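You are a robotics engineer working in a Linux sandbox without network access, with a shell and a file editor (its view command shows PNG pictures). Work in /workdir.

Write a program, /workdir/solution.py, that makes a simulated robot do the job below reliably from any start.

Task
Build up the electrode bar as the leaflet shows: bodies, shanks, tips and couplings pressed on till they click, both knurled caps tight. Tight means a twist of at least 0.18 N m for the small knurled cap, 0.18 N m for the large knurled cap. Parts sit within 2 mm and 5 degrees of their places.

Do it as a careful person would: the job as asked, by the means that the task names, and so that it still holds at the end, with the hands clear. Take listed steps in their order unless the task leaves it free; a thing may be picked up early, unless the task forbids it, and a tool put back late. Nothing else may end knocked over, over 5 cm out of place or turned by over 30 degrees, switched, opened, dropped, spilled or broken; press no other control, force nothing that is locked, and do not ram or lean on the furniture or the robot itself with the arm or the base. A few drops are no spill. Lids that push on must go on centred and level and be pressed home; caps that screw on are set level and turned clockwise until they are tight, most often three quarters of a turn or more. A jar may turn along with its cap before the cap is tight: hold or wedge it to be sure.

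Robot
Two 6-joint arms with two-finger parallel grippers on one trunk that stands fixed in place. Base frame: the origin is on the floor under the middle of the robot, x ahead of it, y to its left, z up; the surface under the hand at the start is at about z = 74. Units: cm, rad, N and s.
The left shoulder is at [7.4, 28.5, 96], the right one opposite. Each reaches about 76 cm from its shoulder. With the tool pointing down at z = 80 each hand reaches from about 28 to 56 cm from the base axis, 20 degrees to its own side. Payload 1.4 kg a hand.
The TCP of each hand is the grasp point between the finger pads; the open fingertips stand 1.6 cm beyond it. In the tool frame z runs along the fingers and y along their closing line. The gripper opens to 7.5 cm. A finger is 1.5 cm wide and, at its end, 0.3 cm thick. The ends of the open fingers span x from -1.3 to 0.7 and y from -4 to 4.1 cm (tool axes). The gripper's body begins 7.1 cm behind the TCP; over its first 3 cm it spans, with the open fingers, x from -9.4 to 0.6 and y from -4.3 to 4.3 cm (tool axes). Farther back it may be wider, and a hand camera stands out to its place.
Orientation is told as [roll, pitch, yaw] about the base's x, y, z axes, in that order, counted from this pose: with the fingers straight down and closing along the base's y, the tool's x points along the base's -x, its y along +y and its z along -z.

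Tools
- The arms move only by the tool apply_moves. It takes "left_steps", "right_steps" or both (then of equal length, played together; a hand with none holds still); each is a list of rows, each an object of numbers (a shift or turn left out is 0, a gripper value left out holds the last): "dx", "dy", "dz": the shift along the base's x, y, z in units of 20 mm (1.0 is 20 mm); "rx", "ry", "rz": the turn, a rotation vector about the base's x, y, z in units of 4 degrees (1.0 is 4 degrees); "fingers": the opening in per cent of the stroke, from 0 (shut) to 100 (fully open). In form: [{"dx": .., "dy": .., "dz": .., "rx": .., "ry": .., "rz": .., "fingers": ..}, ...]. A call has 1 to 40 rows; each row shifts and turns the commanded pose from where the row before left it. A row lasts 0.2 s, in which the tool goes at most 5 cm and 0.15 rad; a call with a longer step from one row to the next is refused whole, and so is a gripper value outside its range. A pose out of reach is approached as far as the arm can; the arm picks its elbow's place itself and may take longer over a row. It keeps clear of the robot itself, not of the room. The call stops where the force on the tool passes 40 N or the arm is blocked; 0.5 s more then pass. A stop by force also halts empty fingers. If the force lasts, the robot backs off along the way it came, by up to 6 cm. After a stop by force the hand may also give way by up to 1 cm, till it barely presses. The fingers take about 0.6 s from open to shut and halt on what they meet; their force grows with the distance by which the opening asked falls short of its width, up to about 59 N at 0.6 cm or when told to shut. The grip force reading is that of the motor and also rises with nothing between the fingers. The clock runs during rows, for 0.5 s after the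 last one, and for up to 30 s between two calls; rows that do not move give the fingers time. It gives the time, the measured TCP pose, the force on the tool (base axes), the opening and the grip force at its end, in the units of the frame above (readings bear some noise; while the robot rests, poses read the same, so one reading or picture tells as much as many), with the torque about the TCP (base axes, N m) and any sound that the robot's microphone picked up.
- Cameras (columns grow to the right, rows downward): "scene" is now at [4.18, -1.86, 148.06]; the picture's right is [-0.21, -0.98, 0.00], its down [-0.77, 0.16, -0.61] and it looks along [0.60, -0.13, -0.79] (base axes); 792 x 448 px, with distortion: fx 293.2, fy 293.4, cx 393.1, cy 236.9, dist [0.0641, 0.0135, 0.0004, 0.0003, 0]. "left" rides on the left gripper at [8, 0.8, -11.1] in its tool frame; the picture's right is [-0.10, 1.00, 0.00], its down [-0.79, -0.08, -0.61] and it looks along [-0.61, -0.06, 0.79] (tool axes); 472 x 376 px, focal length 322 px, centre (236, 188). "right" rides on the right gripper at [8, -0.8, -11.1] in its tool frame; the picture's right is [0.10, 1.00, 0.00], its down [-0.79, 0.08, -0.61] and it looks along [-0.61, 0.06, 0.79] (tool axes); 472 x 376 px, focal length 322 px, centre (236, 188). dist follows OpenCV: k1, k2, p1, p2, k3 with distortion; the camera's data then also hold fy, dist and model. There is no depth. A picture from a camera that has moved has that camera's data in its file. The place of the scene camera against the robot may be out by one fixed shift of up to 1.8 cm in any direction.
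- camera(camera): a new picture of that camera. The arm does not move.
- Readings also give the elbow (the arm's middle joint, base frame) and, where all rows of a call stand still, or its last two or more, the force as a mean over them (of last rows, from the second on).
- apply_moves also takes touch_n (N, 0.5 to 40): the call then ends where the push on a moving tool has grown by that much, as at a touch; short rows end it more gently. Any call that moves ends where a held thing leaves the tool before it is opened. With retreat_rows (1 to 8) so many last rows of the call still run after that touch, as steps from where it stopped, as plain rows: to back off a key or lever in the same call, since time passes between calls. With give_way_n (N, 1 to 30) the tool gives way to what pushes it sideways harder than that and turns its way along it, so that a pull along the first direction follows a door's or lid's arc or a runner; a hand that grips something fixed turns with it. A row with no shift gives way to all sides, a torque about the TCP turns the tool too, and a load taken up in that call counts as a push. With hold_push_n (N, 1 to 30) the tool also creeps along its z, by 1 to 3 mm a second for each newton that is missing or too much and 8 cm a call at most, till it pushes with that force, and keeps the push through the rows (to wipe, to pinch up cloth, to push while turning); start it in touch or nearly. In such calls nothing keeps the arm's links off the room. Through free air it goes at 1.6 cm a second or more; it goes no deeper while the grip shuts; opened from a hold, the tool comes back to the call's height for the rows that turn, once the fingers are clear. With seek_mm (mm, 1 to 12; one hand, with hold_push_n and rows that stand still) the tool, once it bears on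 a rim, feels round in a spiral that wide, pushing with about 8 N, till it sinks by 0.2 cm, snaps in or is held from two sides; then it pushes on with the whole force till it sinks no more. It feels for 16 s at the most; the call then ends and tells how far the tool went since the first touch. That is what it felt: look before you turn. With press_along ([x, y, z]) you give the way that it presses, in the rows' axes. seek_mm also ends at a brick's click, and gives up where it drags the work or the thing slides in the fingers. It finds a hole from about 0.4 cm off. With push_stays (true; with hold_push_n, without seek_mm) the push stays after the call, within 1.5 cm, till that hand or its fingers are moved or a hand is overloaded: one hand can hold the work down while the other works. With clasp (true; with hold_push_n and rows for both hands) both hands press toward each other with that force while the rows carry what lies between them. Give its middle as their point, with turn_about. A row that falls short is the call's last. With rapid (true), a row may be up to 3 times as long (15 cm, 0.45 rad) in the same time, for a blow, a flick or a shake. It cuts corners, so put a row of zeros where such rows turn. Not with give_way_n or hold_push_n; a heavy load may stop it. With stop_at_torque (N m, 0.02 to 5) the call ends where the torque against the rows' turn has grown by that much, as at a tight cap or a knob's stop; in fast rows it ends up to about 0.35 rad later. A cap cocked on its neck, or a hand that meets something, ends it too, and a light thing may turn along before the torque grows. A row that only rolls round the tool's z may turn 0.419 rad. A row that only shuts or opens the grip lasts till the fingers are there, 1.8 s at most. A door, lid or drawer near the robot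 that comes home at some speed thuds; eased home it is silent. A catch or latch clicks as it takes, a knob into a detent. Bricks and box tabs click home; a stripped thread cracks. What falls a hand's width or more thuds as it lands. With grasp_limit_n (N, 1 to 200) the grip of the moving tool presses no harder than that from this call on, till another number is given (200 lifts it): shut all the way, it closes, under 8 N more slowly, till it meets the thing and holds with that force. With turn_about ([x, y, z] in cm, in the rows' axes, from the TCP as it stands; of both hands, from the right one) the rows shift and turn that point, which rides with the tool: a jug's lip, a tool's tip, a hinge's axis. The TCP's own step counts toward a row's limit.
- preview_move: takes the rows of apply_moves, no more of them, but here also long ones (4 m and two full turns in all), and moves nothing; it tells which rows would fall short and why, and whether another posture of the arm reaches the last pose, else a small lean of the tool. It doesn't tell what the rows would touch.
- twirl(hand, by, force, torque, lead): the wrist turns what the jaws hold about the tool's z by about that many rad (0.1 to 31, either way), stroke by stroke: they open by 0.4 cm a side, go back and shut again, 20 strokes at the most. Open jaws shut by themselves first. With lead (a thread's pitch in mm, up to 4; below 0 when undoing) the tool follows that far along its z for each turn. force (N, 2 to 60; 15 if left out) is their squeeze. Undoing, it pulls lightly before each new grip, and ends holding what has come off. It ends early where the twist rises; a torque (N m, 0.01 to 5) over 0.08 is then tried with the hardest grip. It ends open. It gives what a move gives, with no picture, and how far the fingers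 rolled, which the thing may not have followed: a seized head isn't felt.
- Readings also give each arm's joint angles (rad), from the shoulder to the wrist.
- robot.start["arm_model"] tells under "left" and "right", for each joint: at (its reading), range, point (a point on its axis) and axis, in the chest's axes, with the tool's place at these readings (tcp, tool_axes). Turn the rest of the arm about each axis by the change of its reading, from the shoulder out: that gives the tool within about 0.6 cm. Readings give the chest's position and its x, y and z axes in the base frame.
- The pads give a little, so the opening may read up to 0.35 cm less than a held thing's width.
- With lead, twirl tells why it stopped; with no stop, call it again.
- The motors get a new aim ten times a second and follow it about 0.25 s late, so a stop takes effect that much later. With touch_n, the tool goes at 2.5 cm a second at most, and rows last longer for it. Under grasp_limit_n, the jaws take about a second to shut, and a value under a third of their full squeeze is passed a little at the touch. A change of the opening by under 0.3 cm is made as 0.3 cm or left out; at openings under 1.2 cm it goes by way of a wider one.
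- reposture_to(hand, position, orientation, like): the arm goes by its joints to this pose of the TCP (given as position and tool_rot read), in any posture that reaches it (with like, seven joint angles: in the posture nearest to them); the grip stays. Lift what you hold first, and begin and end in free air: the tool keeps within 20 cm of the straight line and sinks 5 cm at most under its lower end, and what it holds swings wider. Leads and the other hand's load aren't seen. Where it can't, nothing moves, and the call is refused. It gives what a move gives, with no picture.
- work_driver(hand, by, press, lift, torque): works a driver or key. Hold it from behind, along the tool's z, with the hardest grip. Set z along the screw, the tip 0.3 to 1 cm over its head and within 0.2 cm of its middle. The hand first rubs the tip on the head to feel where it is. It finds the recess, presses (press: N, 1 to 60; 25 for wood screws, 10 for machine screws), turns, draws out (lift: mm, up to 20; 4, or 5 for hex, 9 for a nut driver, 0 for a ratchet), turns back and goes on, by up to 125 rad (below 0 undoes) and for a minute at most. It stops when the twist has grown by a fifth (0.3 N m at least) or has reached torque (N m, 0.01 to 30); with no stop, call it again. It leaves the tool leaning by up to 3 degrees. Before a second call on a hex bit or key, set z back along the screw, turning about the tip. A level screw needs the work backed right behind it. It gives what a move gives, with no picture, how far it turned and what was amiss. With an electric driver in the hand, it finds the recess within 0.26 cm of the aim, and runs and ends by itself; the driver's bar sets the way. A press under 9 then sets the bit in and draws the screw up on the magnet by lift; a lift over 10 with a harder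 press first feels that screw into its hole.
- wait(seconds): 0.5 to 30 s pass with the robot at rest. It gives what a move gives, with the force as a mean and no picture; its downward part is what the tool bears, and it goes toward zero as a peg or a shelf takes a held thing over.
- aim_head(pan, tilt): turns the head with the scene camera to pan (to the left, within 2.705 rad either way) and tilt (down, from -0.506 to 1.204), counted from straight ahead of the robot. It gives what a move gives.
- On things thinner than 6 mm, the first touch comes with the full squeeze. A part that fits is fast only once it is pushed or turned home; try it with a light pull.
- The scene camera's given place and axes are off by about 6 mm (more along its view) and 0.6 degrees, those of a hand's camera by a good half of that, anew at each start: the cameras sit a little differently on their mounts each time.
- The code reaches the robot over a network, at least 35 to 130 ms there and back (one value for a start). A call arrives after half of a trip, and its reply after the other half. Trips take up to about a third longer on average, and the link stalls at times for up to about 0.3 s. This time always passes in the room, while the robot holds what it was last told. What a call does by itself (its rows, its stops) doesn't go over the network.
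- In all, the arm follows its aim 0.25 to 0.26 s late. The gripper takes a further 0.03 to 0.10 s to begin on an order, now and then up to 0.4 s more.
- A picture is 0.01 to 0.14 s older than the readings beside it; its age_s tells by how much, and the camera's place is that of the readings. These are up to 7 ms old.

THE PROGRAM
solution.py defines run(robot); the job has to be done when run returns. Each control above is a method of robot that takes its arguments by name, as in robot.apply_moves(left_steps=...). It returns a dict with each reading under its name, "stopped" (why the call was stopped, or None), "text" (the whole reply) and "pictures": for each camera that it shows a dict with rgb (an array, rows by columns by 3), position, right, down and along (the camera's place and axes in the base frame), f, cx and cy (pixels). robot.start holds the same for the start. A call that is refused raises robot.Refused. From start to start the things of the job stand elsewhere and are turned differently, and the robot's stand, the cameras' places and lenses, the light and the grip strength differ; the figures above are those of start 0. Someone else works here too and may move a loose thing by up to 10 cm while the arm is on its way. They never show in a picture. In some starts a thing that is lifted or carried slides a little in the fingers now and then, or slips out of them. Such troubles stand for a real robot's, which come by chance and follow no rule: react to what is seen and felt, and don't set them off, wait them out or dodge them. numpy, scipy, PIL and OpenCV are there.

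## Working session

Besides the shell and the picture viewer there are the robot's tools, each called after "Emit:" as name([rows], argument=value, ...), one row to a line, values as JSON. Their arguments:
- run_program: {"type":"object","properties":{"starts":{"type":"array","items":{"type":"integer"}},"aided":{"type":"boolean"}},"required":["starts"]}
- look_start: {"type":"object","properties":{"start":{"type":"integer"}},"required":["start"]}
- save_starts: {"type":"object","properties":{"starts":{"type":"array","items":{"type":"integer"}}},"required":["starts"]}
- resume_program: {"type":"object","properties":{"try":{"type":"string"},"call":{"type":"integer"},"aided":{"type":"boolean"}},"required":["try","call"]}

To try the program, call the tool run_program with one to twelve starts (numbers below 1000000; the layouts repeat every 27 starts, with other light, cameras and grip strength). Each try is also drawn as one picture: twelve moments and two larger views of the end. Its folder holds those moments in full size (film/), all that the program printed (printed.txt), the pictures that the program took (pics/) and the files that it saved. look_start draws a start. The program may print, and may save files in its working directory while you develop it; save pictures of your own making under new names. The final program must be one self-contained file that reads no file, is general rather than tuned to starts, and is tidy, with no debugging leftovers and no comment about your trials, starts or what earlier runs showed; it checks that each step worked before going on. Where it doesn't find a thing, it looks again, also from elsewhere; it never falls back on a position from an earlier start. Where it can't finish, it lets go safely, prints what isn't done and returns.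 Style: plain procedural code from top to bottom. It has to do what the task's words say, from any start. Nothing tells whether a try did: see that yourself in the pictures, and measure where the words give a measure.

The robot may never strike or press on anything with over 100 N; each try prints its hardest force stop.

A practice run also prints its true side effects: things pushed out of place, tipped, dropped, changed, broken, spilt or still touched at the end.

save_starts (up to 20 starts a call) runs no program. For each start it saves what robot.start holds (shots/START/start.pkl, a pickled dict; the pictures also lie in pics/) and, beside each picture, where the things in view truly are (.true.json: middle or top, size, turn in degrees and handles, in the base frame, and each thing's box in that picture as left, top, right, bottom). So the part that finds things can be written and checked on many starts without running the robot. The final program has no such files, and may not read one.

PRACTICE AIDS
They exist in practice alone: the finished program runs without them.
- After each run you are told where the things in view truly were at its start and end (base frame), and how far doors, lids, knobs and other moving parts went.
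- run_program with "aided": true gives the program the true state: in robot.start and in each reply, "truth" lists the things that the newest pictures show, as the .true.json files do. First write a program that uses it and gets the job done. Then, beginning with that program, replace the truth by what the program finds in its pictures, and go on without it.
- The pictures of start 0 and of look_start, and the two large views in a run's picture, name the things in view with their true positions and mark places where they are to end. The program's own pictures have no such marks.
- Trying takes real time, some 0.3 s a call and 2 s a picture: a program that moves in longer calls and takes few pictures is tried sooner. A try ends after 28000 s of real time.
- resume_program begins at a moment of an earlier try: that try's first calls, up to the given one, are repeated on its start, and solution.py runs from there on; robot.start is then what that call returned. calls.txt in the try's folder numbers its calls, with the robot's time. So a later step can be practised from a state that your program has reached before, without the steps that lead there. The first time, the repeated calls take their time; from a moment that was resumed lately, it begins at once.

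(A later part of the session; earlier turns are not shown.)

```bash
cd /workdir; python3 tmp/sn.py 052_start23 79 82 292 298 301 311 -e; cat tmp/sn.py; cat lib.py
```

```text
import sys; sys.path.insert(0,'/workdir')
from lib import *
run=sys.argv[1]; tiles=[]; ev='-e' in sys.argv; half=float(os.environ.get('H',4))
for n in [int(a) for a in sys.argv[2:] if a[0]!='-']:
    view,th=load_snap(run,n); tiles.append(closeup(view,th,half,220))
    if ev: tiles.append(closeup(view,th,half,220,True))
montage(tiles,6,'/workdir/tmp/m.png')
# offline helpers: load the sources and replay logs
import glob, pickle, json, os, sys
import numpy as np, cv2
np.set_printoptions(precision=2, suppress=True, linewidth=200)
for _f in sorted(glob.glob('/workdir/src/p*.py')):
    exec(compile(open(_f).read(), _f, 'exec'))
def records(run):
    out = []
    with open(f'/workdir/runs/{run}/log.pkl', 'rb') as f:
        while True:
            try: out.append(pickle.load(f))
            except EOFError: return out
def reset(start):
    ARM.clear(); WORLD.clear(); WORLD['clicks'] = 0; WORLD['popped'] = False
    for hand in SIDE:
        ARM[hand] = dict(offset=np.zeros(6), base=(np.zeros(3), np.eye(3)), slack=np.zeros(6), mount=nominal_mount(hand), sightings=[], calibrated=False, held=None)
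    note(start)
    for hand in SIDE: ARM[hand]['command'] = forward(hand, ARM[hand]['q'])
def layout(n):
    things = {}
    for f in glob.glob(f'/workdir/shots/{n}/pics/*.true.json'):
        for t in json.load(open(f))['things']: things[(t['name'], tuple(t['centre']))] = t
    return list(things.values())
def montage(tiles, cols, path):
    H = max(t.shape[0] for t in tiles); W = max(t.shape[1] for t in tiles)
    tiles = [np.pad(np.clip(t, 0, 255).astype(np.uint8), ((0, H - t.shape[0]), (0, W - t.shape[1]), (0, 0))) for t in tiles]
    while len(tiles) % cols: tiles.append(tiles[0] * 0)
    cv2.imwrite(path, np.vstack([np.hstack(tiles[i:i + cols]) for i in range(0, len(tiles), cols)])[..., ::-1])
def replay_survey(run, hands=('right', 'left')):
    R = records(run); reset(R[0][2]); views = []
    for hand in SIDE: fit_mount(hand, [make_view(hand, R[0][2]['pictures'][hand])])
    for i, (name, k, r) in enumerate(R[1:], 1):
        note(r)
        if name != 'camera': continue
        v = make_view(k['camera'], r['pictures'][k['camera']]); v['n'] = i; v['raw'] = r['pictures'][k['camera']]['rgb']; views.append(v)
        if v['name'] == 'scene': find_bar(v); continue
        if v['name'] not in hands: continue
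        own = [u for u in views if u['name'] == v['name']]
        if len(own) <= 4:
            sight_bar(v, arm_mask(v, 6)); calibrate()
            if len(own) == 4: fit_mount(v['name'], own); ARM[v['name']]['calibrated'] = True; calibrate()
    for v in views: place_view(v)
    return views
def part_axis(t):
    a, b = np.radians(t['yaw']), np.radians(t['tilt'])
    return np.array([-np.cos(a) * np.sin(b), -np.sin(a) * np.sin(b), np.cos(b)])
def fresh_things():
    THINGS.clear()
    for name, shape in SHAPES.items(): THINGS[name] = dict(shape, name=name, state='lost', pos=np.zeros(3), rot=np.eye(3), sunk=0.0)
def short_name(n):
    w = n.split()
    return 'tip' if w[-1] == 'tip' else w[0] + ' ' + w[-1]
def drawn(view, things=None, k=1):
    im = cv2.resize(np.clip(view.get('raw', view['image']), 0, 255).astype(np.uint8), None, fx=k, fy=k, interpolation=cv2.INTER_CUBIC)
    for t in things if things is not None else THINGS.values():
        if t['state'] == 'lost' or not in_picture(view, middle_of(t), 5): continue
        px = (outline(view, t)[1] + .5) * k - .5
        for p in px: cv2.circle(im, (int(round(p[0])), int(round(p[1]))), 0, (255, 0, 255), 1)
    return im if view['name'] == 'scene' else np.ascontiguousarray(im[::-1, ::-1])
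def compare(truth):
    for t in THINGS.values():
        c = [u for u in truth if short_name(u['name']) == short_name(t['name'])]
        if t['state'] == 'lost': print(f"{t['name']:14s} LOST", [u['centre'] for u in c]); continue
        m = middle_of(t); u = min(c, key=lambda u: np.linalg.norm(u['centre'] - m)) if c else None
        print(f"{t['name']:14s} {m} fit {t['fit']:.2f} seen {t['seen']:.2f} axis {t['rot'][:,2]}", '' if u is None else f"err {m - u['centre']} dir {t['rot'][:,2] @ part_axis(u):.2f}")
def replay006(n, skip=1):
    L = pickle.load(open(f'/workdir/runs/006_start{n}/log.pkl', 'rb')); S = pickle.load(open(f'/workdir/shots/{n}/start.pkl', 'rb'))
    reset(S); views = []
    WORLD['bar'] = (np.array([46.8, -12, 74.]), about(2, -0.03))
    for d in L:
        note(d['r'])
        v = make_view(d['cam'], d['pic']); v['raw'] = d['pic']['rgb']; views.append(v)
    views = [v for v in views if v['name'] != 'scene']
    for h in SIDE: fit_mount(h, [v for v in views if v['name'] == h][::3])
    for v in views[::skip]:
        place_view(v); c = sight_bar(v, arm_mask(v, 6)); v['cam'] = c; calibrate()
        if len(ARM[v['name']]['sightings']) >= 4: ARM[v['name']]['calibrated'] = True
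    for v in views: place_view(v)
    return views
def true_thing(t):
    name = short_name(t['name']); name = 'first tip' if name == 'tip' else name
    if 'holder' in name: return None
    ax = part_axis(t) * (-1 if name == 'long shank' else 1)
    return placed(dict(SHAPES[name], name=name, state='loose'), np.array(t['centre']), axis_frame(ax), 2.2 if 'tube' in name else 0.0)
def closeup(view, thing, half=4.0, size=200, ev=False):
    m = middle_of(thing); c = project(view, m); r = half * view['f'] / np.linalg.norm(m - view['pos']); k = size / (2 * r)
    M = np.array([[-k, 0, size / 2 + k * c[0]], [0, -k, size / 2 + k * c[1]]])
    src = np.clip(view.get('raw', view['image']), 0, 255).astype(np.uint8) if not ev else np.dstack([(127 + 127 * weighed(view, thing)).astype(np.uint8)] * 3)
    im = cv2.warpAffine(src, M, (size, size), flags=cv2.INTER_CUBIC)
    for p in outline(view, thing)[1]: cv2.circle(im, tuple(int(round(x)) for x in M @ np.r_[p, 1]), 0, (255, 0, 255), 1)
    cv2.putText(im, '%s %.2f' % (thing['name'], thing.get('fit', 0)), (2, 10), 0, .4, (255, 255, 0), 1)
    return im
exec(open('/workdir/dev_x1.py').read())
class _R: truth = None; n = 0; t = 0
def load_snap(run, n):
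    view, w, a, t, thing, truth = pickle.load(open(f'/workdir/runs/{run}/snap/{n:04d}.pkl', 'rb'))
    WORLD.clear(); ARM.clear(); THINGS.clear(); WORLD.update(w, robot=_R); ARM.update(upgraded(a)); THINGS.update(t); _R.truth = truth; _R.n = n
    for name, x in THINGS.items(): x.update(SHAPES[name]); x.setdefault('misses', []); x.setdefault('presses', 0); x.setdefault('misfits', 0); x.setdefault('turned', 0.0); x.setdefault('examined', False)
    thing.update(SHAPES[thing['name']])
    R = _cache.setdefault(run, None) or records(run); _cache[run] = R
    base = int(open(f'/workdir/runs/{run}/base.txt').read()) if os.path.exists(f'/workdir/runs/{run}/base.txt') else 0
    i = n - base
    while R[i][0] != 'camera': i -= 1
    view['raw'] = R[i][2]['pictures'][view['name']]['rgb']; view['image'] = cv2.GaussianBlur(view['raw'].astype(np.float32), (0, 0), 0.6)
    return view, thing
_cache = {}
def with_bar(view, camera, k=2, things=()):
    im = cv2.resize(view['raw'], None, fx=k, fy=k, interpolation=cv2.INTER_CUBIC)
    for p in (project(camera, BAR_EDGES[0]) + .5) * k - .5: cv2.circle(im, (int(round(p[0])), int(round(p[1]))), 1, (0, 255, 255), -1)
    for t in things:
        for p in (outline(view, t)[1] + .5) * k - .5: cv2.circle(im, (int(round(p[0])), int(round(p[1]))), 0, (255, 0, 255), 1)
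    return np.ascontiguousarray(im[::-1, ::-1])
def survey_views(run):
    R = records(run)
    n, w, a, t = pickle.load(open(f'/workdir/runs/{run}/state_survey.pkl', 'rb'))
    reset(R[0][2]); WORLD.update(w, robot=_R); THINGS.clear(); THINGS.update(t); WORLD['clicks'] = 0
    upgraded(a)
    for h in a: ARM[h].update({k: a[h][k] for k in ('offset', 'base', 'mount')})
    for name, x in THINGS.items(): x.update(SHAPES[name]); x.setdefault('misses', []); x.setdefault('presses', 0); x.setdefault('misfits', 0); x.setdefault('turned', 0.0); x.setdefault('examined', False); x.setdefault('upset', False)
    views = []
    for i, (name, k, r) in enumerate(R[1:n + 1], 1):
        note(r)
        if name != 'camera' or k['camera'] == 'scene': continue
        v = make_view(k['camera'], r['pictures'][k['camera']]); v['raw'] = r['pictures'][k['camera']]['rgb']; v['n'] = i; views.append(v)
    truth = {}
    for name, k, r in R[:n + 1]:
        for t in r.get('truth') or []: truth[(t['name'], tuple(np.round(np.array(t['centre']) / 2)))] = t
    return views, list(truth.values())
class Replay:
    """feeds recorded replies back"""
    def __init__(s, run): s.R = records(run); s.start = s.R[0][2]; s.n = 0; s.truth = None; s.t = 0
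    def __getattr__(s, name):
        def g(**k):
            s.n += 1; assert s.R[s.n][0] == name, (s.n, name, s.R[s.n][0]); return s.R[s.n][2]
        return g
def all_truth(run, upto=None):
    truth = {}
    for name, k, r in records(run)[:upto]:
        for t in r.get('truth') or []: truth.setdefault((t['name'], tuple(np.round(np.array(t['centre']) / 3)) if 'tip' in t['name'] else 0), t)
    return list(truth.values())
def load_state(run, tag):
    n, w, a, t = pickle.load(open(f'/workdir/runs/{run}/state_{tag.replace(" ", "_")}.pkl', 'rb'))
    WORLD.clear(); ARM.clear(); THINGS.clear(); WORLD.update(w, robot=_R); ARM.update(upgraded(a)); THINGS.update(t)
    for name, x in THINGS.items(): x.update(SHAPES[name]); x.setdefault('misses', []); x.setdefault('presses', 0); x.setdefault('misfits', 0); x.setdefault('turned', 0.0); x.setdefault('examined', False)
    map_bench(); return n
def plan_view(thing, half=12, k=2, size=300):
    H = WORLD['heights'][..., 0]; m = middle_of(thing); i, j = heights_at(m)
    im = cv2.applyColorMap((np.clip((H - TABLE) / 8, 0, 1) * 255 * (H > 0)).astype(np.uint8), cv2.COLORMAP_VIRIDIS)[..., ::-1].copy()
    for piece in pieces_of(thing): cv2.polylines(im, [cv2.convexHull(np.stack(heights_at(piece)[::-1], -1).astype(np.int32))], True, (255, 0, 0))
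    r = int(half / MAP_CELL); im = np.pad(im, ((r, r), (r, r), (0, 0)))[i:i + 2 * r, j:j + 2 * r][::-1, ::-1]
    return cv2.resize(np.ascontiguousarray(im), (size, size), interpolation=cv2.INTER_NEAREST)
```

View /workdir/tmp/m.png

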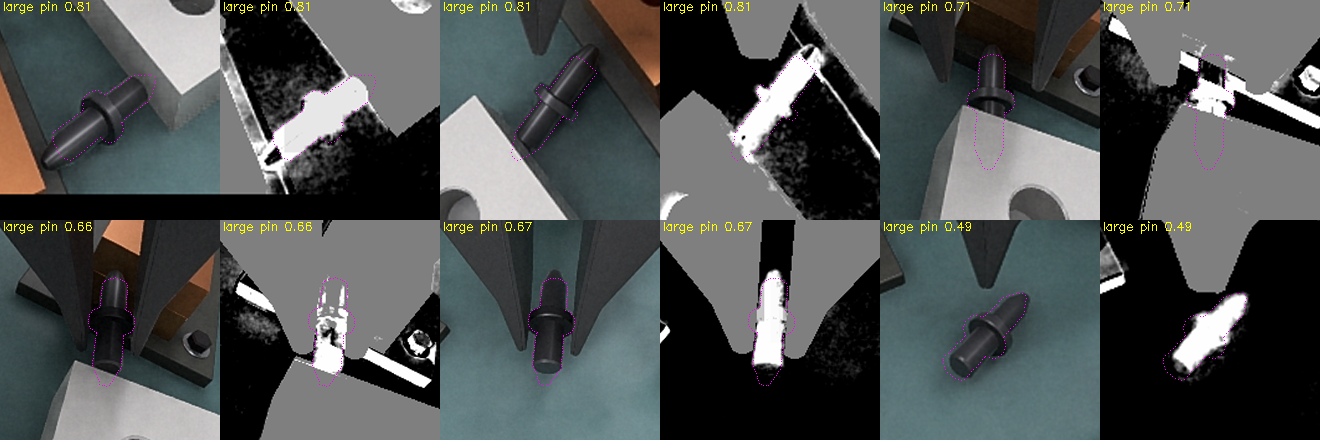

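```bash
cd /workdir; sed -n 1,420p src/p2_cam.py | grep -n "^def " ; sed -n '/^def find_edges/,/^def sight/p' src/p2_cam.py | head -90
```

```text
9:def nominal_mount(hand):
16:def make_view(name, picture):
27:def place_view(view):
38:def photograph(name):
42:def project(view, points):
51:def at_height(view, pixels, height):
61:def sample(image, pixels):
67:def unmasked(mask, pixels):
74:def paint(mask, view, pieces, value=1):
86:def disc(radius):
90:def grown(mask, pixels):
94:def framed(mask):
99:def box_corners(low, high):
103:def hand_pieces(gap, with_camera):
118:def arm_mask(view, margin=2):
131:def edge_normals(view, points, along, outward):
138:def find_edges(image, pixels, normals, reach, polarity):
153:def edge_slopes(view, points, normals, pivot):
161:def robust_step(slopes, shifts, strengths, reach, prior, so_far):
172:def spread(*sigmas):
176:def difference(start, end):
181:def fit_mount(hand, views):
230:def bar_edge_table():
259:def hidden_by_box(points, eye, low, high):
266:def copper_evidence(view):
273:def camera_on_bar(view):
279:def aimed_at_bar(camera, mask):
292:def fit_bar(camera, mask, reaches, prior):
311:def bench_grid(height, cell):
316:def laid_out(view, channel, places):
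322:def best_rectangle(evidence, places, half, yaws):
336:def find_bar(view):
356:def arm_slopes(hand, q, point):
363:def calibrate():
398:def sight_bar(view, mask):
def find_edges(image, pixels, normals, reach, polarity):
    """How far along each normal the best edge lies, and its strength. The colour must change by the polarity."""
    offsets = np.arange(-reach - 1, reach + 1.01, 0.5)
    line = pixels[:, None] + offsets[:, None] * normals[:, None]
    aside = (normals[:, ::-1] * [1, -1])[:, None]
    profile = (sample(image, line) + sample(image, line + aside) + sample(image, line - aside)) / 3
    change, offsets = profile[:, 2:] - profile[:, :-2], offsets[1:-1]
    size = np.linalg.norm(change, axis=2) * ((change * polarity[:, None]).sum(2) >= 0)
    peaks = np.zeros_like(size)
    peaks[:, 1:-1] = size[:, 1:-1] * (size[:, 1:-1] >= size[:, 2:]) * (size[:, 1:-1] > size[:, :-2])
    best = np.argmax(np.minimum(peaks, 25) * np.exp(-(offsets / reach) ** 2), 1).clip(1, len(offsets) - 2)
    a, b, c = (size[np.arange(len(best)), best + i] for i in (-1, 0, 1))
    return offsets[best] + 0.25 * np.clip((a - c) / np.minimum(a - 2 * b + c, -1e-3), -1, 1), peaks[np.arange(len(best)), best]


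def edge_slopes(view, points, normals, pivot):
    """How far edge points move along their normals as they are shifted, or turned about the pivot."""
    local = (points - view['pos']) @ view['rot']
    depth = local[:, 2:]
    slope = np.hstack([normals, -(normals * local[:, :2]).sum(1, keepdims=True) / depth]) * view['f'] / depth @ view['rot'].T
    return np.hstack([slope, np.cross(points - pivot, slope)])


def robust_step(slopes, shifts, strengths, reach, prior, so_far):
    """The change of the unknowns that suits most edges, its information matrix and the share of edges that agree."""
    step = np.zeros(slopes.shape[1])
    trust = np.minimum(strengths / 12, 1) * (strengths > 3)
    for scale in np.maximum(np.array([0.5, 0.3, 0.15, 0.15]) * reach, 0.5):
        weights = 0.2 * trust / (1 + ((shifts - slopes @ step) / scale) ** 2) ** 2 / scale ** 2
        information = slopes.T @ (slopes * weights[:, None])
        step = np.linalg.solve(information + prior, slopes.T @ (weights * shifts) - prior @ so_far)
    return step, information, np.mean((np.abs(shifts - slopes @ step) < 0.9) & (strengths > 3))


def spread(*sigmas):
    return np.diag(1 / np.array(sigmas, float) ** 2)


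def difference(start, end):
    """The shift and the turn that lead from one pose to another."""
    return np.r_[end[0] - start[0], turn_vector(end[1] @ start[1].T)]


def fit_mount(hand, views):
    """Finds how the camera sits on the hand, from where its pictures show the open fingers."""
    views = [view for view in views if view['hands'][hand][1] > 1]
    counts = (14, 4, 3, 7, 12)
    line = np.vstack([a + (b - a) * (np.arange(n)[:, None] + 0.5) / n
                      for a, b, n in zip(FINGER_OUTLINE, FINGER_OUTLINE[1:], counts)])
    along = np.repeat(np.diff(FINGER_OUTLINE, axis=0), counts, axis=0)
    inner = np.arange(len(line)) < sum(counts[:2])
    nominal, prior = nominal_mount(hand), spread(.3, .3, .3, .004, .004, .004)

    def finger_edges(view, mount):
        gap = view['hands'][hand][1]
        seen = ~inner | (gap > 2.5)
        camera = dict(view, pos=mount[0], rot=mount[1])
        for s in (1, -1):
            points = (line[seen] + [0, gap / 2, 0]) * [1, s, 1]
            pixels = project(camera, points)
            ahead = project(camera, points + 0.01 * along[seen] * [1, s, 1]) - pixels
            yield camera, points, pixels, unit(ahead[:, ::-1] * [s, -s])

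    shifts = np.stack(np.meshgrid(*[np.arange(-0.9, 0.91, 0.1)] * 3), -1).reshape(-1, 3)
    score = -8 * (shifts ** 2).sum(1)
    for view in views:
        bright = np.log(view['image'].sum(2) + 20)
        for camera, points, _, normals in finger_edges(view, nominal):
            pixels = project(camera, points - shifts[:, None])
            score += np.clip(sample(bright, pixels + 2 * normals) - sample(bright, pixels - 2 * normals), -0.3, 0.3).sum(1)
    mount = (nominal[0] + shifts[np.argmax(score)], nominal[1])
    for reach in (4, 3, 2, 2):
        found = [(-edge_slopes(camera, points, normals, mount[0]),
                  *find_edges(view['image'], pixels, normals, reach, np.ones((len(points), 3))))
                 for view in views for camera, points, pixels, normals in finger_edges(view, mount)]
        so_far = difference(nominal, mount)
        step, information, _ = robust_step(*map(np.concatenate, zip(*found)), reach, prior, so_far)
        mount = (mount[0] + step[:3], turn(step[3:]) @ mount[1])
    ARM[hand]['mount'] = mount
    ARM[hand]['mount seen'] = (so_far + step, information + prior)


# ---------------------------------------------------------------------------------------------- the bar

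BAR_HALF = np.array([2.4, 15.66])
BAR_TOP = 4.2
PLATE_HALF = np.array([4.83, 16.52])
PLATE_TOP = 0.8
HOLES = {'IN': (13.8, 0.5), 'LONG': (9.2, 0.81), 'SMALL': (3.2, 0.81),
         'LARGE': (-3.2, 0.81), 'SHORT': (-9.2, 0.81), 'OUT': (-13.8, 0.5)}
```

```bash
cd /workdir; cat dev_x1.py | head -90; for s in 23 50 77 104; do echo == $s; grep -n "pin" runs/052_start$s/out.txt | head -30; done
```

```text
def save(tag):
    import pickle
    pickle.dump((WORLD['robot'].n, {k: v for k, v in WORLD.items() if k not in ('robot', 'heights')}, ARM, THINGS), open(f"state_{tag.replace(' ', '_')}.pkl", 'wb')); open('saved.txt', 'a').write(f"{tag} {WORLD['robot'].n}\n")
def load(robot, path):
    import pickle
    n, w, a, t = pickle.load(open(path, 'rb')); WORLD.update(w, robot=robot); ARM.update(upgraded(a)); THINGS.update(t); robot.n = n; open('base.txt', 'w').write(str(n))
    for name, thing in THINGS.items(): thing.update(SHAPES[name]); thing.setdefault('misses', []); thing.setdefault('presses', 0); thing.setdefault('misfits', 0); thing.setdefault('turned', 0.0); thing.setdefault('examined', False); thing.setdefault('closing', np.zeros(3))
    for name in STEPS:
        if THINGS[name]['state'] in ('mounted', 'set'): THINGS[name].update(seat_of(name))
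    WORLD.setdefault('clicks', 0); WORLD.setdefault('popped', False); WORLD.setdefault('failed', []); WORLD.setdefault('sweeps', 0); note(robot.start); map_bench()
def fmt(v): return '(' + ' '.join(('%.2f' % x if abs(x) < 9.9 else '%.1f' % x) for x in np.ravel(v)) + ')'
def show(hand, tag, target=None):
    p, r = pose(hand); a = ARM[hand]
    print(f"  #{WORLD['robot'].n}", tag, fmt(p) if target is None else 'err ' + fmt(p - target[0]) + ' %.1fdeg' % np.degrees(np.linalg.norm(turn_vector(r @ target[1].T))), 'gap', a['gap'])
def true_of(name):
    w = name.split()
    return [t for t in WORLD['robot'].truth or [] if t['name'].split()[-1] == w[-1] and (w[-1] == 'tip' or t['name'].split()[0] == w[0])]
def off_truth(thing):
    c = true_of(thing['name']); m = middle_of(thing)
    if not c: return ''
    u = min(c, key=lambda u: np.linalg.norm(u['centre'] - m))
    return 'T[%s t%.0f/%d]' % (' '.join('%.2f' % x for x in m - u['centre']), np.degrees(angle_between(thing['rot'][:, 2], UP)), u['tilt'])
def snap(view, thing, half=4.0, size=240):
    import os
    os.makedirs('snap', exist_ok=True)
    m = middle_of(thing); c = project(view, m); r = max(half, .7 * thing['extent']) * view['f'] / np.linalg.norm(m - view['pos']); k = size / (2 * r)
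    M = np.array([[-k, 0, size / 2 + k * c[0]], [0, -k, size / 2 + k * c[1]]])
    im = cv2.warpAffine(np.clip(view['image'], 0, 255).astype(np.uint8), M, (size, size), flags=cv2.INTER_CUBIC)
    for p in outline(view, thing)[1]: cv2.circle(im, tuple(int(round(x)) for x in M @ np.r_[p, 1]), 0, (255, 0, 255), 1)
    cv2.imwrite('snap/%04d.png' % WORLD['robot'].n, im[..., ::-1])
    import pickle
    pickle.dump(({k: v for k, v in view.items() if k not in ('image', 'colours')}, {k: v for k, v in WORLD.items() if k not in ('robot', 'heights')}, ARM, THINGS, thing, WORLD['robot'].truth), open('snap/%04d.pkl' % WORLD['robot'].n, 'wb'))
    return '#%d' % WORLD['robot'].n
def described(leg):
    def d(h): return '%s s%.0f l%.1f c%.1f yaw%.0f' % (h['hand'][0], np.degrees(h['grasp']['slant']), h['grasp']['level'], h['cost'], np.degrees(np.arctan2(-h['tool'][1][1, 0], -h['tool'][1][0, 0])))
    return '%.1f %s -> %s %s' % (leg['cost'], d(leg['pick']), d(leg['drop']), '' if leg['place'] is None else fmt(middle_of(leg['place'])))
def report():
    for h, a in ARM.items(): print(h, len(a['sightings']), fmt(np.degrees(a['offset'])), fmt(np.degrees(turn_vector(a['base'][1])[:2])), fmt(a['mount'][0]))
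    print('bar', fmt(WORLD['bar'][0]), fmt(np.degrees(turn_vector(WORLD['bar'][1]))), 'lost', lost_things())
def x_do(names):
    for name in names:
        print('==', name, 't', WORLD['robot'].t)
        mount(THINGS[name])
        save(name)
def force_command(hand, q, F, point, M=np.zeros(3)):
    pos, rot, points, axes = true_chain(hand, q)
    tau = np.cross(axes, point - points) @ np.asarray(F, float) / 100 + axes @ M
    return forward(hand, q + tau / JOINT_STIFFNESS)
def load_at(robot, run, n):
    import pickle
    view, w, a, t, thing, truth = pickle.load(open(f'/workdir/runs/{run}/snap/{n:04d}.pkl', 'rb'))
    WORLD.update(w, robot=robot); ARM.update(upgraded(a)); THINGS.update(t); robot.n = n; open('base.txt', 'w').write(str(n))
    for name, x in THINGS.items(): x.update(SHAPES[name]); x.setdefault('misses', []); x.setdefault('presses', 0); x.setdefault('misfits', 0); x.setdefault('turned', 0.0); x.setdefault('examined', False); x.setdefault('closing', np.zeros(3))
    WORLD.setdefault('failed', []); WORLD.setdefault('sweeps', 0)
    note(robot.start); map_bench()
def final():
    if 'bar' not in WORLD: return
    view = photograph('scene'); save('end')
    print('== end t', WORLD['robot'].t, 'clicks', WORLD['clicks'])
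    for name in STEPS: print('  end', name, off_truth(seat_of(name)))
def upgraded(a):
    for arm in a.values():
        arm.setdefault('arrivals', 0)
    return a
class Enough(Exception): pass
def limit(robot, calls):
    last, old = robot.n + calls, note
    def counted(reply):
        if WORLD['robot'].n > last: raise Enough()
        return old(reply)
    globals()['note'] = counted
def resume_job(robot, jobs):
    """jobs: (run, state tag or snap number, parts, call limit); the one whose time fits is run"""
    def when(run, tag):
        n = tag if isinstance(tag, int) else int([l for l in open(f'/workdir/runs/{run}/saved.txt') if l.rsplit(' ', 1)[0] == tag][-1].split()[-1])
        return float([l for l in open(f'/workdir/runs/{run}/calls.txt') if l.split()[0] == str(n)][0].split()[1])
    run, tag, names, calls = min(jobs, key=lambda j: abs(when(*j[:2]) - robot.start['time']))
    print('resuming', run, tag)
    load_at(robot, run, tag) if isinstance(tag, int) else load(robot, f"/workdir/runs/{run}/state_{tag.replace(' ', '_')}.pkl")
    limit(robot, calls); x_do(names)
== 23
86:== small pin t 440.7
99:== large pin t 483.9
119:  review lost large pin T[14.53 38.30 -0.03 t79/104] #363
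121:  TROUBLE the large pin is nowhere to be seen 423
126:  TROUBLE the large pin is nowhere to be seen 493
127:  TROUBLE the large pin is nowhere to be seen 542
128:  TROUBLE the large pin is nowhere to be seen 600
== 50
83:== small pin t 413.6
96:== large pin t 460.5
112:  TROUBLE the large pin is nowhere to be seen 368
113:  TROUBLE the large pin is nowhere to be seen 423
117:  review lost large pin T[2.14 45.89 0.91 t101/104] #494
120:  TROUBLE the large pin is nowhere to be seen 569
121:  TROUBLE the large pin is nowhere to be seen 627
== 77
111:== small pin t 535.0
124:== large pin t 587.9
153:  TROUBLE the large pin isn't between the fingers 424
158:  TROUBLE the large pin isn't between the fingers 435
162:  TROUBLE the large pin isn't between the fingers 443
169:  TROUBLE the fingers didn't close on the large pin 458
199:  TROUBLE the large pin is nowhere to be seen 664
200:  TROUBLE the large pin is nowhere to be seen 722
201:  TROUBLE the large pin is nowhere to be seen 774
202:Stopped: the large pin is nowhere to be seen
203:Not done: large pin, small cap, large cap, long tube, short tube, long shank, short shank, first tip, second tip, blue coupling, red coupling
209:  end small pin T[0.05 0.20 -0.05 t0/0]
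210:  end large pin T[12.05 9.30 7.65 t0/104]
== 104
89:== small pin t 469.8
102:== large pin t 517.3
415:  end small pin 
416:  end large pin T[0.06 0.29 -0.05 t0/0]
```

```bash
cd /workdir; for s in 23 50 77 104; do echo == $s; grep -n "T\[.* t\(7[0-9]\|10[0-9]\|8[0-9]\|9[0-9]\)/\(79\|104\|7[0-9]\|10[0-9]\)\]" runs/052_start$s/out.txt | cut -c1-150 | head -24; done; sed -n 102,140p runs/052_start104/out.txt | cut -c1-170
```

```text
== 23
1:  examine (48.1 -9.58 74.6) fit 0.81 seen 0.87 lead 0.37 T[0.34 -0.48 -0.26 t102/79] #79
2:  examine (48.1 -9.62 74.7) fit 0.81 seen 0.88 lead 0.27 T[0.26 -0.52 -0.16 t102/79] #82
37:  held 0.93 (-0.16 -0.00 -0.06) 1.1deg T[0.23 0.26 0.35 t101/100] #149 
103:  take 0.57 0.71 (-0.20 0.02 0.01) T[0.06 -0.50 -0.15 t101/79] #292
109:  held 0.67 (-0.00 -0.01 0.03) 0.9deg T[-0.34 0.52 -0.02 t78/102] #301 
111:  examine (39.4 -9.13 74.9) fit 0.49 seen 1.00 lead 0.01 T[-0.06 0.37 0.11 t101/104] #311
112:  examine (51.7 20.5 74.8) fit 0.11 seen 0.96 lead 0.04 T[12.17 29.97 -0.02 t101/104] #322
113:  examine (44.1 21.1 75.7) fit 0.55 seen 0.60 lead 0.01 T[4.64 30.57 0.93 t101/104] #331
114:  examine (44.1 20.8 74.9) fit 0.32 seen 0.94 lead 0.01 T[4.65 30.29 0.13 t101/104] #334
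115:  examine (51.0 28.3 77.7) fit 0.31 seen 1.00 lead 0.04 T[11.48 37.82 2.91 t78/104] #340
116:  examine (44.4 12.6 75.6) fit 0.14 seen 1.00 lead 0.01 T[4.88 22.11 0.78 t79/104] #349
117:  examine (27.6 -25.1 74.8) fit 0.00 seen 1.00 lead 0.00 T[-11.89 -15.64 -0.03 t79/104] #353
118:  examine (49.7 -7.13 74.8) fit 0.34 seen 0.96 lead 0.01 T[10.18 2.37 -0.01 t102/104] #359
119:  review lost large pin T[14.53 38.30 -0.03 t79/104] #363
120:  examine (54.0 28.8 75.7) fit 0.32 seen 0.79 lead 0.20 T[14.53 38.30 0.92 t79/104] #363
125:  examine (44.2 16.2 74.8) fit 0.29 seen 1.00 lead 0.01 T[4.65 25.72 -0.02 t101/104] #442
== 50
31:  held 0.98 (-0.03 -0.00 -0.09) 1.9deg T[0.18 0.23 0.36 t101/100] #128 
97:  examine (47.9 -9.67 74.8) fit 0.75 seen 0.86 lead 0.33 T[0.15 -0.57 -0.08 t91/79] #273
98:  examine (48.1 -9.65 74.7) fit 0.72 seen 0.86 lead 0.20 T[0.33 -0.55 -0.24 t96/79] #276
102:  take 0.43 0.50 (-0.17 -0.07 -0.04) T[0.16 -0.63 -0.27 t96/79] #280
106:  held 0.68 (-0.13 -0.00 -0.00) -0.8deg T[0.13 -0.46 -0.24 t97/79] #287 
110:  examine (38.9 -9.32 74.9) fit 0.48 seen 1.00 lead 0.01 T[-0.27 0.68 0.11 t79/104] #300
111:  examine (43.3 27.2 75.6) fit 0.12 seen 0.66 lead 0.02 T[4.13 37.18 0.78 t79/104] #311
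114:  examine (51.7 23.4 75.7) fit 0.27 seen 0.98 lead 0.08 T[12.53 33.40 0.92 t78/104] #430
115:  examine (41.6 35.9 75.7) fit 0.54 seen 0.55 lead 0.01 T[2.42 45.88 0.92 t102/104] #488
116:  examine (41.6 35.8 75.9) fit 0.56 seen 0.53 lead 0.05 T[2.42 45.85 1.11 t100/104] #491
117:  review lost large pin T[2.14 45.89 0.91 t101/104] #494
118:  examine (41.7 36.1 75.8) fit 0.36 seen 0.58 lead 0.04 T[2.47 46.12 0.99 t99/104] #494
119:  examine (28.0 57.9 74.8) fit 0.00 seen 1.00 lead 0.00 T[-11.25 67.89 -0.03 t101/104] #506
== 77
50:  held 0.89 (-0.20 -0.00 -0.11) 2.5deg T[0.10 0.22 0.33 t100/100] #173 
125:  examine (48.2 -9.60 74.7) fit 0.78 seen 0.92 lead 0.34 T[0.40 -0.50 -0.22 t101/79] #338
126:  examine (48.2 -9.60 74.7) fit 0.69 seen 0.92 lead 0.22 T[0.37 -0.50 -0.18 t101/79] #341
130:  take 0.00 0.00 (0.00 0.00 0.00) T[0.37 -0.50 -0.18 t101/79] #346
134:  held 0.74 (-0.11 0.03 -0.06) -0.4deg T[0.17 -0.58 -0.06 t102/79] #352 
136:  held 0.61 (0.02 -0.00 -0.03) 0.2deg T[0.05 -0.43 0.21 t79/102] #356 
138:  examine (35.1 18.4 74.9) fit 0.61 seen 1.00 lead 0.08 T[0.01 -0.01 0.11 t79/103] #365
139:  examine (35.1 18.6 74.9) fit 0.59 seen 1.00 lead 0.21 T[0.00 0.17 0.11 t82/103] #368
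141:  take 0.45 0.74 (0.07 0.03 -0.04) T[0.07 0.21 0.07 t83/103] #372
143:  held 0.44 (-0.04 0.01 0.00) -0.4deg T[0.04 0.15 0.09 t84/103] #378 
150:  examine (38.5 20.9 74.8) fit 0.58 seen 1.00 lead 0.13 T[0.11 0.34 -0.02 t78/104] #420
152:  take 0.37 0.45 (0.05 0.01 -0.01) T[0.16 0.34 -0.02 t78/104] #424
154:  examine (38.4 21.1 74.8) fit 0.54 seen 1.00 lead 0.06 T[0.01 0.47 -0.02 t102/104] #428
155:  examine (38.3 21.1 74.8) fit 0.54 seen 1.00 lead 0.13 T[-0.10 0.53 0.00 t79/104] #431
157:  take 0.21 0.46 (-0.14 -0.02 0.02) T[-0.24 0.52 0.02 t79/104] #435
159:  examine (38.3 21.2 74.8) fit 0.51 seen 1.00 lead 0.14 T[-0.13 0.59 0.00 t79/104] #439
161:  take 0.39 0.57 (0.28 0.06 0.06) T[0.15 0.65 0.06 t80/104] #443
163:  examine (38.6 21.2 74.8) fit 0.52 seen 1.00 lead 0.15 T[0.18 0.62 0.00 t79/104] #447
167:  take 0.46 0.54 (0.05 -0.04 -0.01) T[0.23 0.58 -0.01 t79/104] #451
173:  examine (38.7 19.8 74.8) fit 0.54 seen 1.00 lead 0.06 T[0.01 0.26 -0.03 t101/104] #484
174:  examine (38.6 19.8 74.8) fit 0.56 seen 1.00 lead 0.16 T[-0.10 0.31 -0.01 t81/104] #487
176:  take 0.60 0.91 (0.09 -0.08 0.00) T[-0.01 0.23 -0.01 t83/104] #491
178:  held 0.67 (0.07 -0.02 -0.02) -0.0deg T[0.03 0.17 -0.01 t82/104] #500 
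194:  examine (36.0 -3.68 74.8) fit 0.45 seen 1.00 lead 0.04 T[-0.00 -0.38 -0.03 t79/104] #530
== 104
1:  examine (47.9 -9.37 75.6) fit 0.71 seen 0.90 lead 0.28 T[0.14 -0.27 0.68 t100/79] #85
2:  examine (48.3 -9.42 74.9) fit 0.71 seen 0.88 lead 0.21 T[0.47 -0.32 -0.00 t101/79] #88
106:  take 0.21 1.00 (-0.18 0.09 -0.08) T[0.30 -0.23 -0.09 t102/79] #308
110:  held 0.44 (0.03 0.03 0.07) 0.1deg T[0.15 -0.41 -0.05 t103/78] #314 
112:  held 0.38 (0.04 0.04 0.07) 0.9deg T[-0.09 -0.53 0.30 t79/100] #318 
114:  examine (35.3 18.5 74.9) fit 0.64 seen 1.00 lead 0.08 T[-0.11 0.04 0.11 t101/104] #327
115:  examine (35.3 18.7 74.9) fit 0.54 seen 1.00 lead 0.11 T[-0.11 0.17 0.11 t101/104] #330
117:  take 0.64 0.71 (-0.03 -0.06 0.06) T[-0.14 0.11 0.17 t103/104] #334
119:  held 0.37 (-0.00 0.01 -0.02) -0.8deg T[-0.19 0.11 0.20 t104/102] #342 
== large pin t 517.3
  bred rate_grips left cost 3.3 reach 0.98 room 0.18 depth 0.35 width 1.7 (-81.6 20.1 14.5) (2.24 -0.42 0.35)
  bred rate_grips right cost 3.5 reach 1.58 room 0.40 depth 0.34 width 1.7 (96.9 12.8 -30.7) (2.24 -0.03 0.34)
  plan 13.3 l snan l2.2 c3.3 yaw-87 -> l s0 l4.0 c2.3 yaw-140 
  take 0.21 1.00 (-0.18 0.09 -0.08) T[0.30 -0.23 -0.09 t102/79] #308
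  #310 over err (-0.06 0.06 0.52) 0.1deg gap 2.46
  #311 down err (-0.09 0.09 0.19) 0.3deg gap 2.46
  #312 shut 1.69 err (-0.13 0.10 0.14) 0.3deg gap 1.52
  held 0.44 (0.03 0.03 0.07) 0.1deg T[0.15 -0.41 -0.05 t103/78] #314 
  plan 7.6 l sinf l0.0 c0.6 yaw-84 -> l sinf l0.0 c1.0 yaw-90 (36.0 18.0 74.9)
  held 0.38 (0.04 0.04 0.07) 0.9deg T[-0.09 -0.53 0.30 t79/100] #318 
  #320 down err (-0.22 -0.02 0.21) 1.0deg gap 1.52
  examine (35.3 18.5 74.9) fit 0.64 seen 1.00 lead 0.08 T[-0.11 0.04 0.11 t101/104] #327
  examine (35.3 18.7 74.9) fit 0.54 seen 1.00 lead 0.11 T[-0.11 0.17 0.11 t101/104] #330
  plan 3.7 l s-48 l2.7 c2.3 yaw-91 -> l s-48 l2.7 c1.4 yaw-140 
  take 0.64 0.71 (-0.03 -0.06 0.06) T[-0.14 0.11 0.17 t103/104] #334
  #340 shut 0.98 err (0.04 0.04 0.10) 0.2deg gap 0.86
  held 0.37 (-0.00 0.01 -0.02) -0.8deg T[-0.19 0.11 0.20 t104/102] #342 
  plan 0.7 l sinf l0.0 c0.9 yaw-92 -> l sinf l0.0 c0.7 yaw-140 
  seat (0.05 0.04 -0.03) (0.33 0.00)
  held 0.43 (-0.01 0.02 0.06) 0.2deg T[0.03 0.24 -0.10 t0/1] #346 
  peck 1.6 (0.05 0.04) from (0.03 0.01 2.08) to (0.17 0.10 1.61) F (-2.40 2.40 3.60)
  held 0.46 (-0.00 0.04 0.06) -0.3deg T[0.07 0.29 0.06 t1/2] #352 
  peck 1.6 (0.01 -0.00) from (0.06 -0.05 2.06) to (-0.04 0.08 0.60) F (-0.40 0.20 1.20)
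  in (0.02 0.07 0.06) F (-2.40 2.30 3.60)
  left T[-0.03 0.29 -0.05 t0/0]
  over (0.80 0.84 0.74 0.47 0.23 0.14 0.13 0.24) 1.00 (0.02 0.03 0.00) T[-0.03 0.29 -0.05 t0/0] #361
== small cap t 624.0
  examine (33.4 -12.4 75.4) fit 0.83 seen 1.00 lead 1.00 T[-0.06 0.18 0.02 t0/0] #366
  plan 0.0 l s0 l2.0 c0.0 yaw50 -> l s0 l2.0 c0.0 yaw60 
  take 0.97 0.93 (-0.01 -0.01 0.13) T[-0.07 0.17 0.15 t0/0] #371
  #376 shut 2.54 err (0.04 -0.01 0.05) 0.1deg gap 2.5
  held 0.93 (-0.06 0.01 0.05) -0.4deg T[-0.01 0.10 0.20 t0/0] #378 
  plan 0.0 l sinf l0.0 c0.0 yaw50 -> l sinf l0.0 c0.0 yaw60 
  seat (-0.01 -0.07 -0.06) (0.17 0.17)
  held 0.92 (0.01 -0.00 -0.02) 0.1deg T[-0.02 0.06 0.11 t0/0] #382 
  peck 3.9 (-0.01 -0.07) from (0.03 -0.01 4.43) to (-0.09 0.03 2.86) F (0.80 0.10 -0.40)
  peck 1.6 (-0.01 -0.07) from (-0.03 0.02 2.15) to (-0.06 0.06 0.67) F (0.10 0.40 0.30)
  in (0.03 -0.06 0.21) F (0.60 0.60 3.30)
```

```bash
cd /workdir; sed -n '1,200p' src/p7_act.py
```

```text
# ---------------------------------------------------------------------------------------------- handling

def raised(station, height):
    return station[0] + height * UP, station[1]


def track(thing):
    """Sets a held part's pose from its hand's."""
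    thing['pos'], thing['rot'] = compose(pose(holder_of(thing)), *thing['grasp'])
    return thing


def tool_for(thing, grasp, near):
    """The tool pose that holds the part by this grasp, turned round its axis as little as can be from a given one."""
    axis = (near[1] @ grasp[1])[:, 2]
    tilt = np.cross(axis, thing['rot'][:, 2])
    rot = turn(unit(tilt) * angle_between(axis, thing['rot'][:, 2])) @ near[1]
    return thing['pos'] - rot @ grasp[0], rot


def between_fingers(tool, thing):
    """The part's pose in the tool frame, once the fingers have centred it. Taken askew, it is likely to stay so."""
    pos, rot = relative(tool, thing['pos'], thing['rot'])
    if askew((pos, rot)):
        return pos, rot
    return pos * [1, 0, 1], about(1, np.arctan2(rot[0, 2], rot[2, 2]))


def slipped_out(thing):
    return ARM[holder_of(thing)]['gap'] < 2 * thing['drums'][:, 2].min() - 0.35


def measure_held(thing, view, least=0.0):
    """Finds how a part sits in the fingers, from the picture of the hand that holds it. A shift under the least is none."""
    if slipped_out(thing):
        raise Trouble(f"the {thing['name']} has slipped out")
    tool = view['tools'][view['name']]
    track(thing)
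    mask = clutter(view, thing)[0]
    if thing['colour'] != 'ceramic':
        mask &= ~arm_mask(view, 4) | grown(mask & ~arm_mask(view, 4), 6)
    both = np.kron(np.eye(2), tool[1])
    prior = both @ spread(0.25, 0.08, 0.25, 0.01, 0.05, 0.01) @ both.T

    def fitted(start):
        guesses = [start, refine(start, view, prior, (0.4, 0.25, 0.15), mask)]
        return max((sharpen(guess, view, prior, start, 0 * mask) for guess in guesses), key=lambda guess: guess['fit'])

    found = fitted(thing)
    usual = found['fit']  #D
    if found['fit'] < 0.72 and thing['colour'] == 'copper':
        pads = tool[0] + 0.7 * tool[1][:, 2]
        for angle, slip in product((0, 0.25, -0.25, 0.5, -0.5, 0.75, -0.75), (0, 0.6, -0.6)):
            swing = turn(angle * tool[1][:, 1])
            foot = pads + swing @ (thing['pos'] + slip * thing['rot'][:, 2] - pads)
            other = fitted(dict(thing, pos=foot, rot=swing @ thing['rot']))
            if other['fit'] > max(found['fit'] + 0.16, 0.72) and (angle == 0 or abs(facing(other, view)) < 0.97):
                found = dict(other, fit=other['fit'] - 0.16)
    print('  held %.2f' % usual, fmt(change_of(thing, found)[:3] @ tool[1]), '%.1fdeg' % np.degrees(change_of(thing, found)[3:] @ tool[1][:, 1]), off_truth(found), snap(view, found), 'ANEW %.2f' % found['fit'] if found['fit'] != usual else '')  #D
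    if found['fit'] > 0.7 and wrong_end(found, view):
        found = end_for_end(found)
    if found['fit'] > 0.5 and np.linalg.norm(found['pos'] - thing['pos']) >= least:
        thing['grasp'] = relative(tool, found['pos'], found['rot'])
        if angle_between(found['rot'][:, 2], thing['rot'][:, 2]) > 0.2:
            raise Trouble(f"the {thing['name']} sits another way in the fingers")


def ahead_of_fingers(thing, view):
    """A loose part as the picture of a hand just over it shows it. The hand may be higher or lower than it is thought to be."""
    prior, options = resting_prior(thing, 0.2, 0.3), []
    for lift in (0.0, -0.5, 0.5):
        guess = dict(thing, pos=thing['pos'] + lift * UP)
        rough = refine(guess, view, prior)
        found = dict(sharpen(rough, view, prior, guess, arm_mask(view)), rough=rough['fit'])
        astray = np.sum(change_of(thing, found)[:3] ** 2 * [1, 1, 2])
        options.append(dict(found, merit=found['rough'] + found['fit'] - 0.35 * astray))
    return max(options, key=lambda option: option['merit'])


def over_seat(thing, view, bar):
    """The part as it best fits a picture at each height at which it may stand over its seat. Till it is pressed, it may lean."""
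    seat, mask, prior = seat_of(thing['name'], bar), arm_mask(view), spread(0.08, 0.08, 0.08, 0.02, 0.02, 0.1)
    leans = [np.eye(3)] + [turn(0.085 * about(2, yaw)[0]) for yaw in ALL_ROUND[::4] if thing['name'].endswith(('body', 'shank'))]
    best = []
    for lift in np.arange(-0.3, seat['entries'][0] + 0.3, 0.3):
        sunk = max(seat['sunk'] - lift, 0.0) * (seat['sunk'] > 0)
        guesses = [dict(seat, pos=seat['pos'] + lift * UP, rot=lean @ seat['rot'], sunk=sunk, lift=lift) for lean in leans]
        found = [refine(guess, view, prior, (0.25, 0.15, 0.15), mask) if thing['colour'] == 'yellow'
                 else sharpen(guess, view, prior, guess, mask) for guess in guesses]
        best.append(max(found, key=lambda guess: guess['fit'] - 40 * (1 - guess['rot'][2, 2])))
    print('  over', fmt([guess['fit'] for guess in best[:8]]), '%.2f' % best[1]['seen'], fmt(change_of(seat, best[1])[:3]), off_truth(thing), snap(view, best[1]))  #D
    return best, np.array([guess['fit'] * (guess['seen'] > 0.3) for guess in best])


def take(thing, hold):
    """Shuts a hand on a part, after a last look at it from between the fingers."""
    hand, arm = hold['hand'], ARM[hold['hand']]
    if np.isinf(hold['cost']):
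        raise Trouble(f"no hand gets at the {thing['name']}")
    park(OTHER[hand])
    map_bench()
    travel(hand, *backed(*hold['tool'], BACK_OFF), hold['gap'])
    reach(hand, *backed(*hold['tool'], BACK_OFF), 0.3)
    view = photograph(hand)
    if thing['state'] == 'loose':
        found = ahead_of_fingers(thing, view)
        print('  take %.2f %.2f' % (found['rough'], found['fit']), fmt(change_of(thing, found)[:3]), off_truth(found), snap(view, found))  #D
        hidden = behind_blocks(skin_of(thing), view['pos']).mean() > 0.5
        found, there = (thing, True) if hidden else (found, found['rough'] > 0.4 and found['merit'] > 1.0)
    else:
        bar = local_bar(view)
        found = dict(thing)
        found['pos'], found['rot'] = compose(bar, *relative(WORLD['bar'], thing['pos'], thing['rot']))
        there = thing['state'] != 'set' or over_seat(thing, view, bar)[1][:5].max() > 0.5
    if not there:
        thing['examined'] = False
        raise Trouble(f"the {thing['name']} isn't between the fingers")
    tool = tool_for(found, hold['grasp']['pose'], hold['tool'])
    rough, width = np.isnan(hold['grasp']['slant']), hold['grasp']['width']
    on_bench = rough and hand_room(*hold['tool'], width)[1] < 0.15
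    reach(hand, *backed(*tool, 1.5), 0.2, step=1.0)
    reach(hand, *raised(tool, 0.4 * on_bench), 0.16, step=0.4, height=0.7)
    if on_bench:
        show(hand, 'over', tool)  #D
        must(bear_down(hand, tool, 2.0))
        show(hand, 'down', tool)  #D
    grasp = between_fingers(pose(hand), found)
    must(stay(hand, 1, 0.0, grasp_limit_n=20 if askew(grasp) else 200))
    show(hand, 'shut %.2f' % width, tool)  #D
    if not (2 * thing['drums'][:, 2].min() if rough else width) - 0.3 < arm['gap'] < width + 0.3 + rough:
        thing.update(examined=False, upset=True, state='lost' if arm['gap'] < 0.3 else thing['state'])
        back_away(hand, max(hold['gap'], arm['gap'] + 0.9))
        raise Trouble(f"the fingers didn't close on the {thing['name']}")
    thing['grasp'] = grasp
    arm.update(held=thing['name'], bearing=grasp[0] + grasp[1] @ thing['middle'])


def loosen(hand, gap, push=0.0):
    """Eases off to a light push and opens the fingers."""
    arm = ARM[hand]
    arm.update(weight=0.0, trim=np.zeros(6))
    eased = command_for(hand, arm['q'], -push)
    play(hand, straight(arm['command'], eased, 1.0) + [eased])
    stay(hand, 1, gap)


def back_away(hand, gap, push=0.0):
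    """Lets go and draws the fingers back."""
    ARM[hand]['held'] = None
    loosen(hand, gap, push)
    move(hand, *backed(*pose(hand), BACK_OFF), step=1.0)


def pick(thing, hold):
    hand = hold['hand']
    take(thing, hold)
    height = lift_of(thing)
    thing.update(state='held', sunk=0.0)
    ARM[hand]['weight'] = weight_of(thing)
    must(move(hand, *raised(pose(hand), height), step=0.8, pause=2))
    measure_held(thing, photograph(hand))


def slide(thing, hold):
    """Pushes a lying part along the bench with the shut fingers."""
    hand, (pos, rot) = hold['hand'], hold['tool']
    park(OTHER[hand])
    map_bench()
    travel(hand, *backed(pos, rot, BACK_OFF), 0.0)
    reach(hand, pos, rot, 0.2, step=0.5, height=1.0)
    show(hand, 'behind', (pos, rot))  #D
    thing.update(pos=thing['pos'] + hold['shift'] - 1.5 * unit(hold['shift']), examined=False)
    must(move(hand, pos + hold['shift'], rot, step=0.3, pause=2))
    show(hand, 'slid', (pos + hold['shift'], rot))  #D
    must(move(hand, *backed(pos + hold['shift'] - unit(hold['shift']), rot, 1.0), step=0.5))
    must(move(hand, *backed(*pose(hand), BACK_OFF), step=1.0))


def set_down(thing, hold, place):
    """Puts a held part on the bench, to be taken anew."""
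    hand = hold['hand']
    travel(hand, *raised(hold['tool'], 2))
    reach(hand, *raised(hold['tool'], 2), 0.3)
    measure_held(thing, photograph(hand))
    tool = tool_for(place, thing['grasp'], hold['tool'])
    reach(hand, *raised(tool, 0.7), 0.2, step=0.8)
    must(move(hand, *raised(tool, -0.5), step=0.3, pause=1))
    show(hand, 'down', tool)  #D
    middle = middle_of(track(thing))
    thing.update(placed(thing, np.r_[middle[:2], middle_of(place)[2]], place['rot']), state='loose', examined=False)
    thing['upset'] |= askew(thing['grasp']) or stands(thing)
    back_away(hand, hold['gap'])


def put_aside(thing):
    """Puts a held part on a free place, if its hand gets to one."""
    map_bench()
    places, costs = free_places(thing)
```

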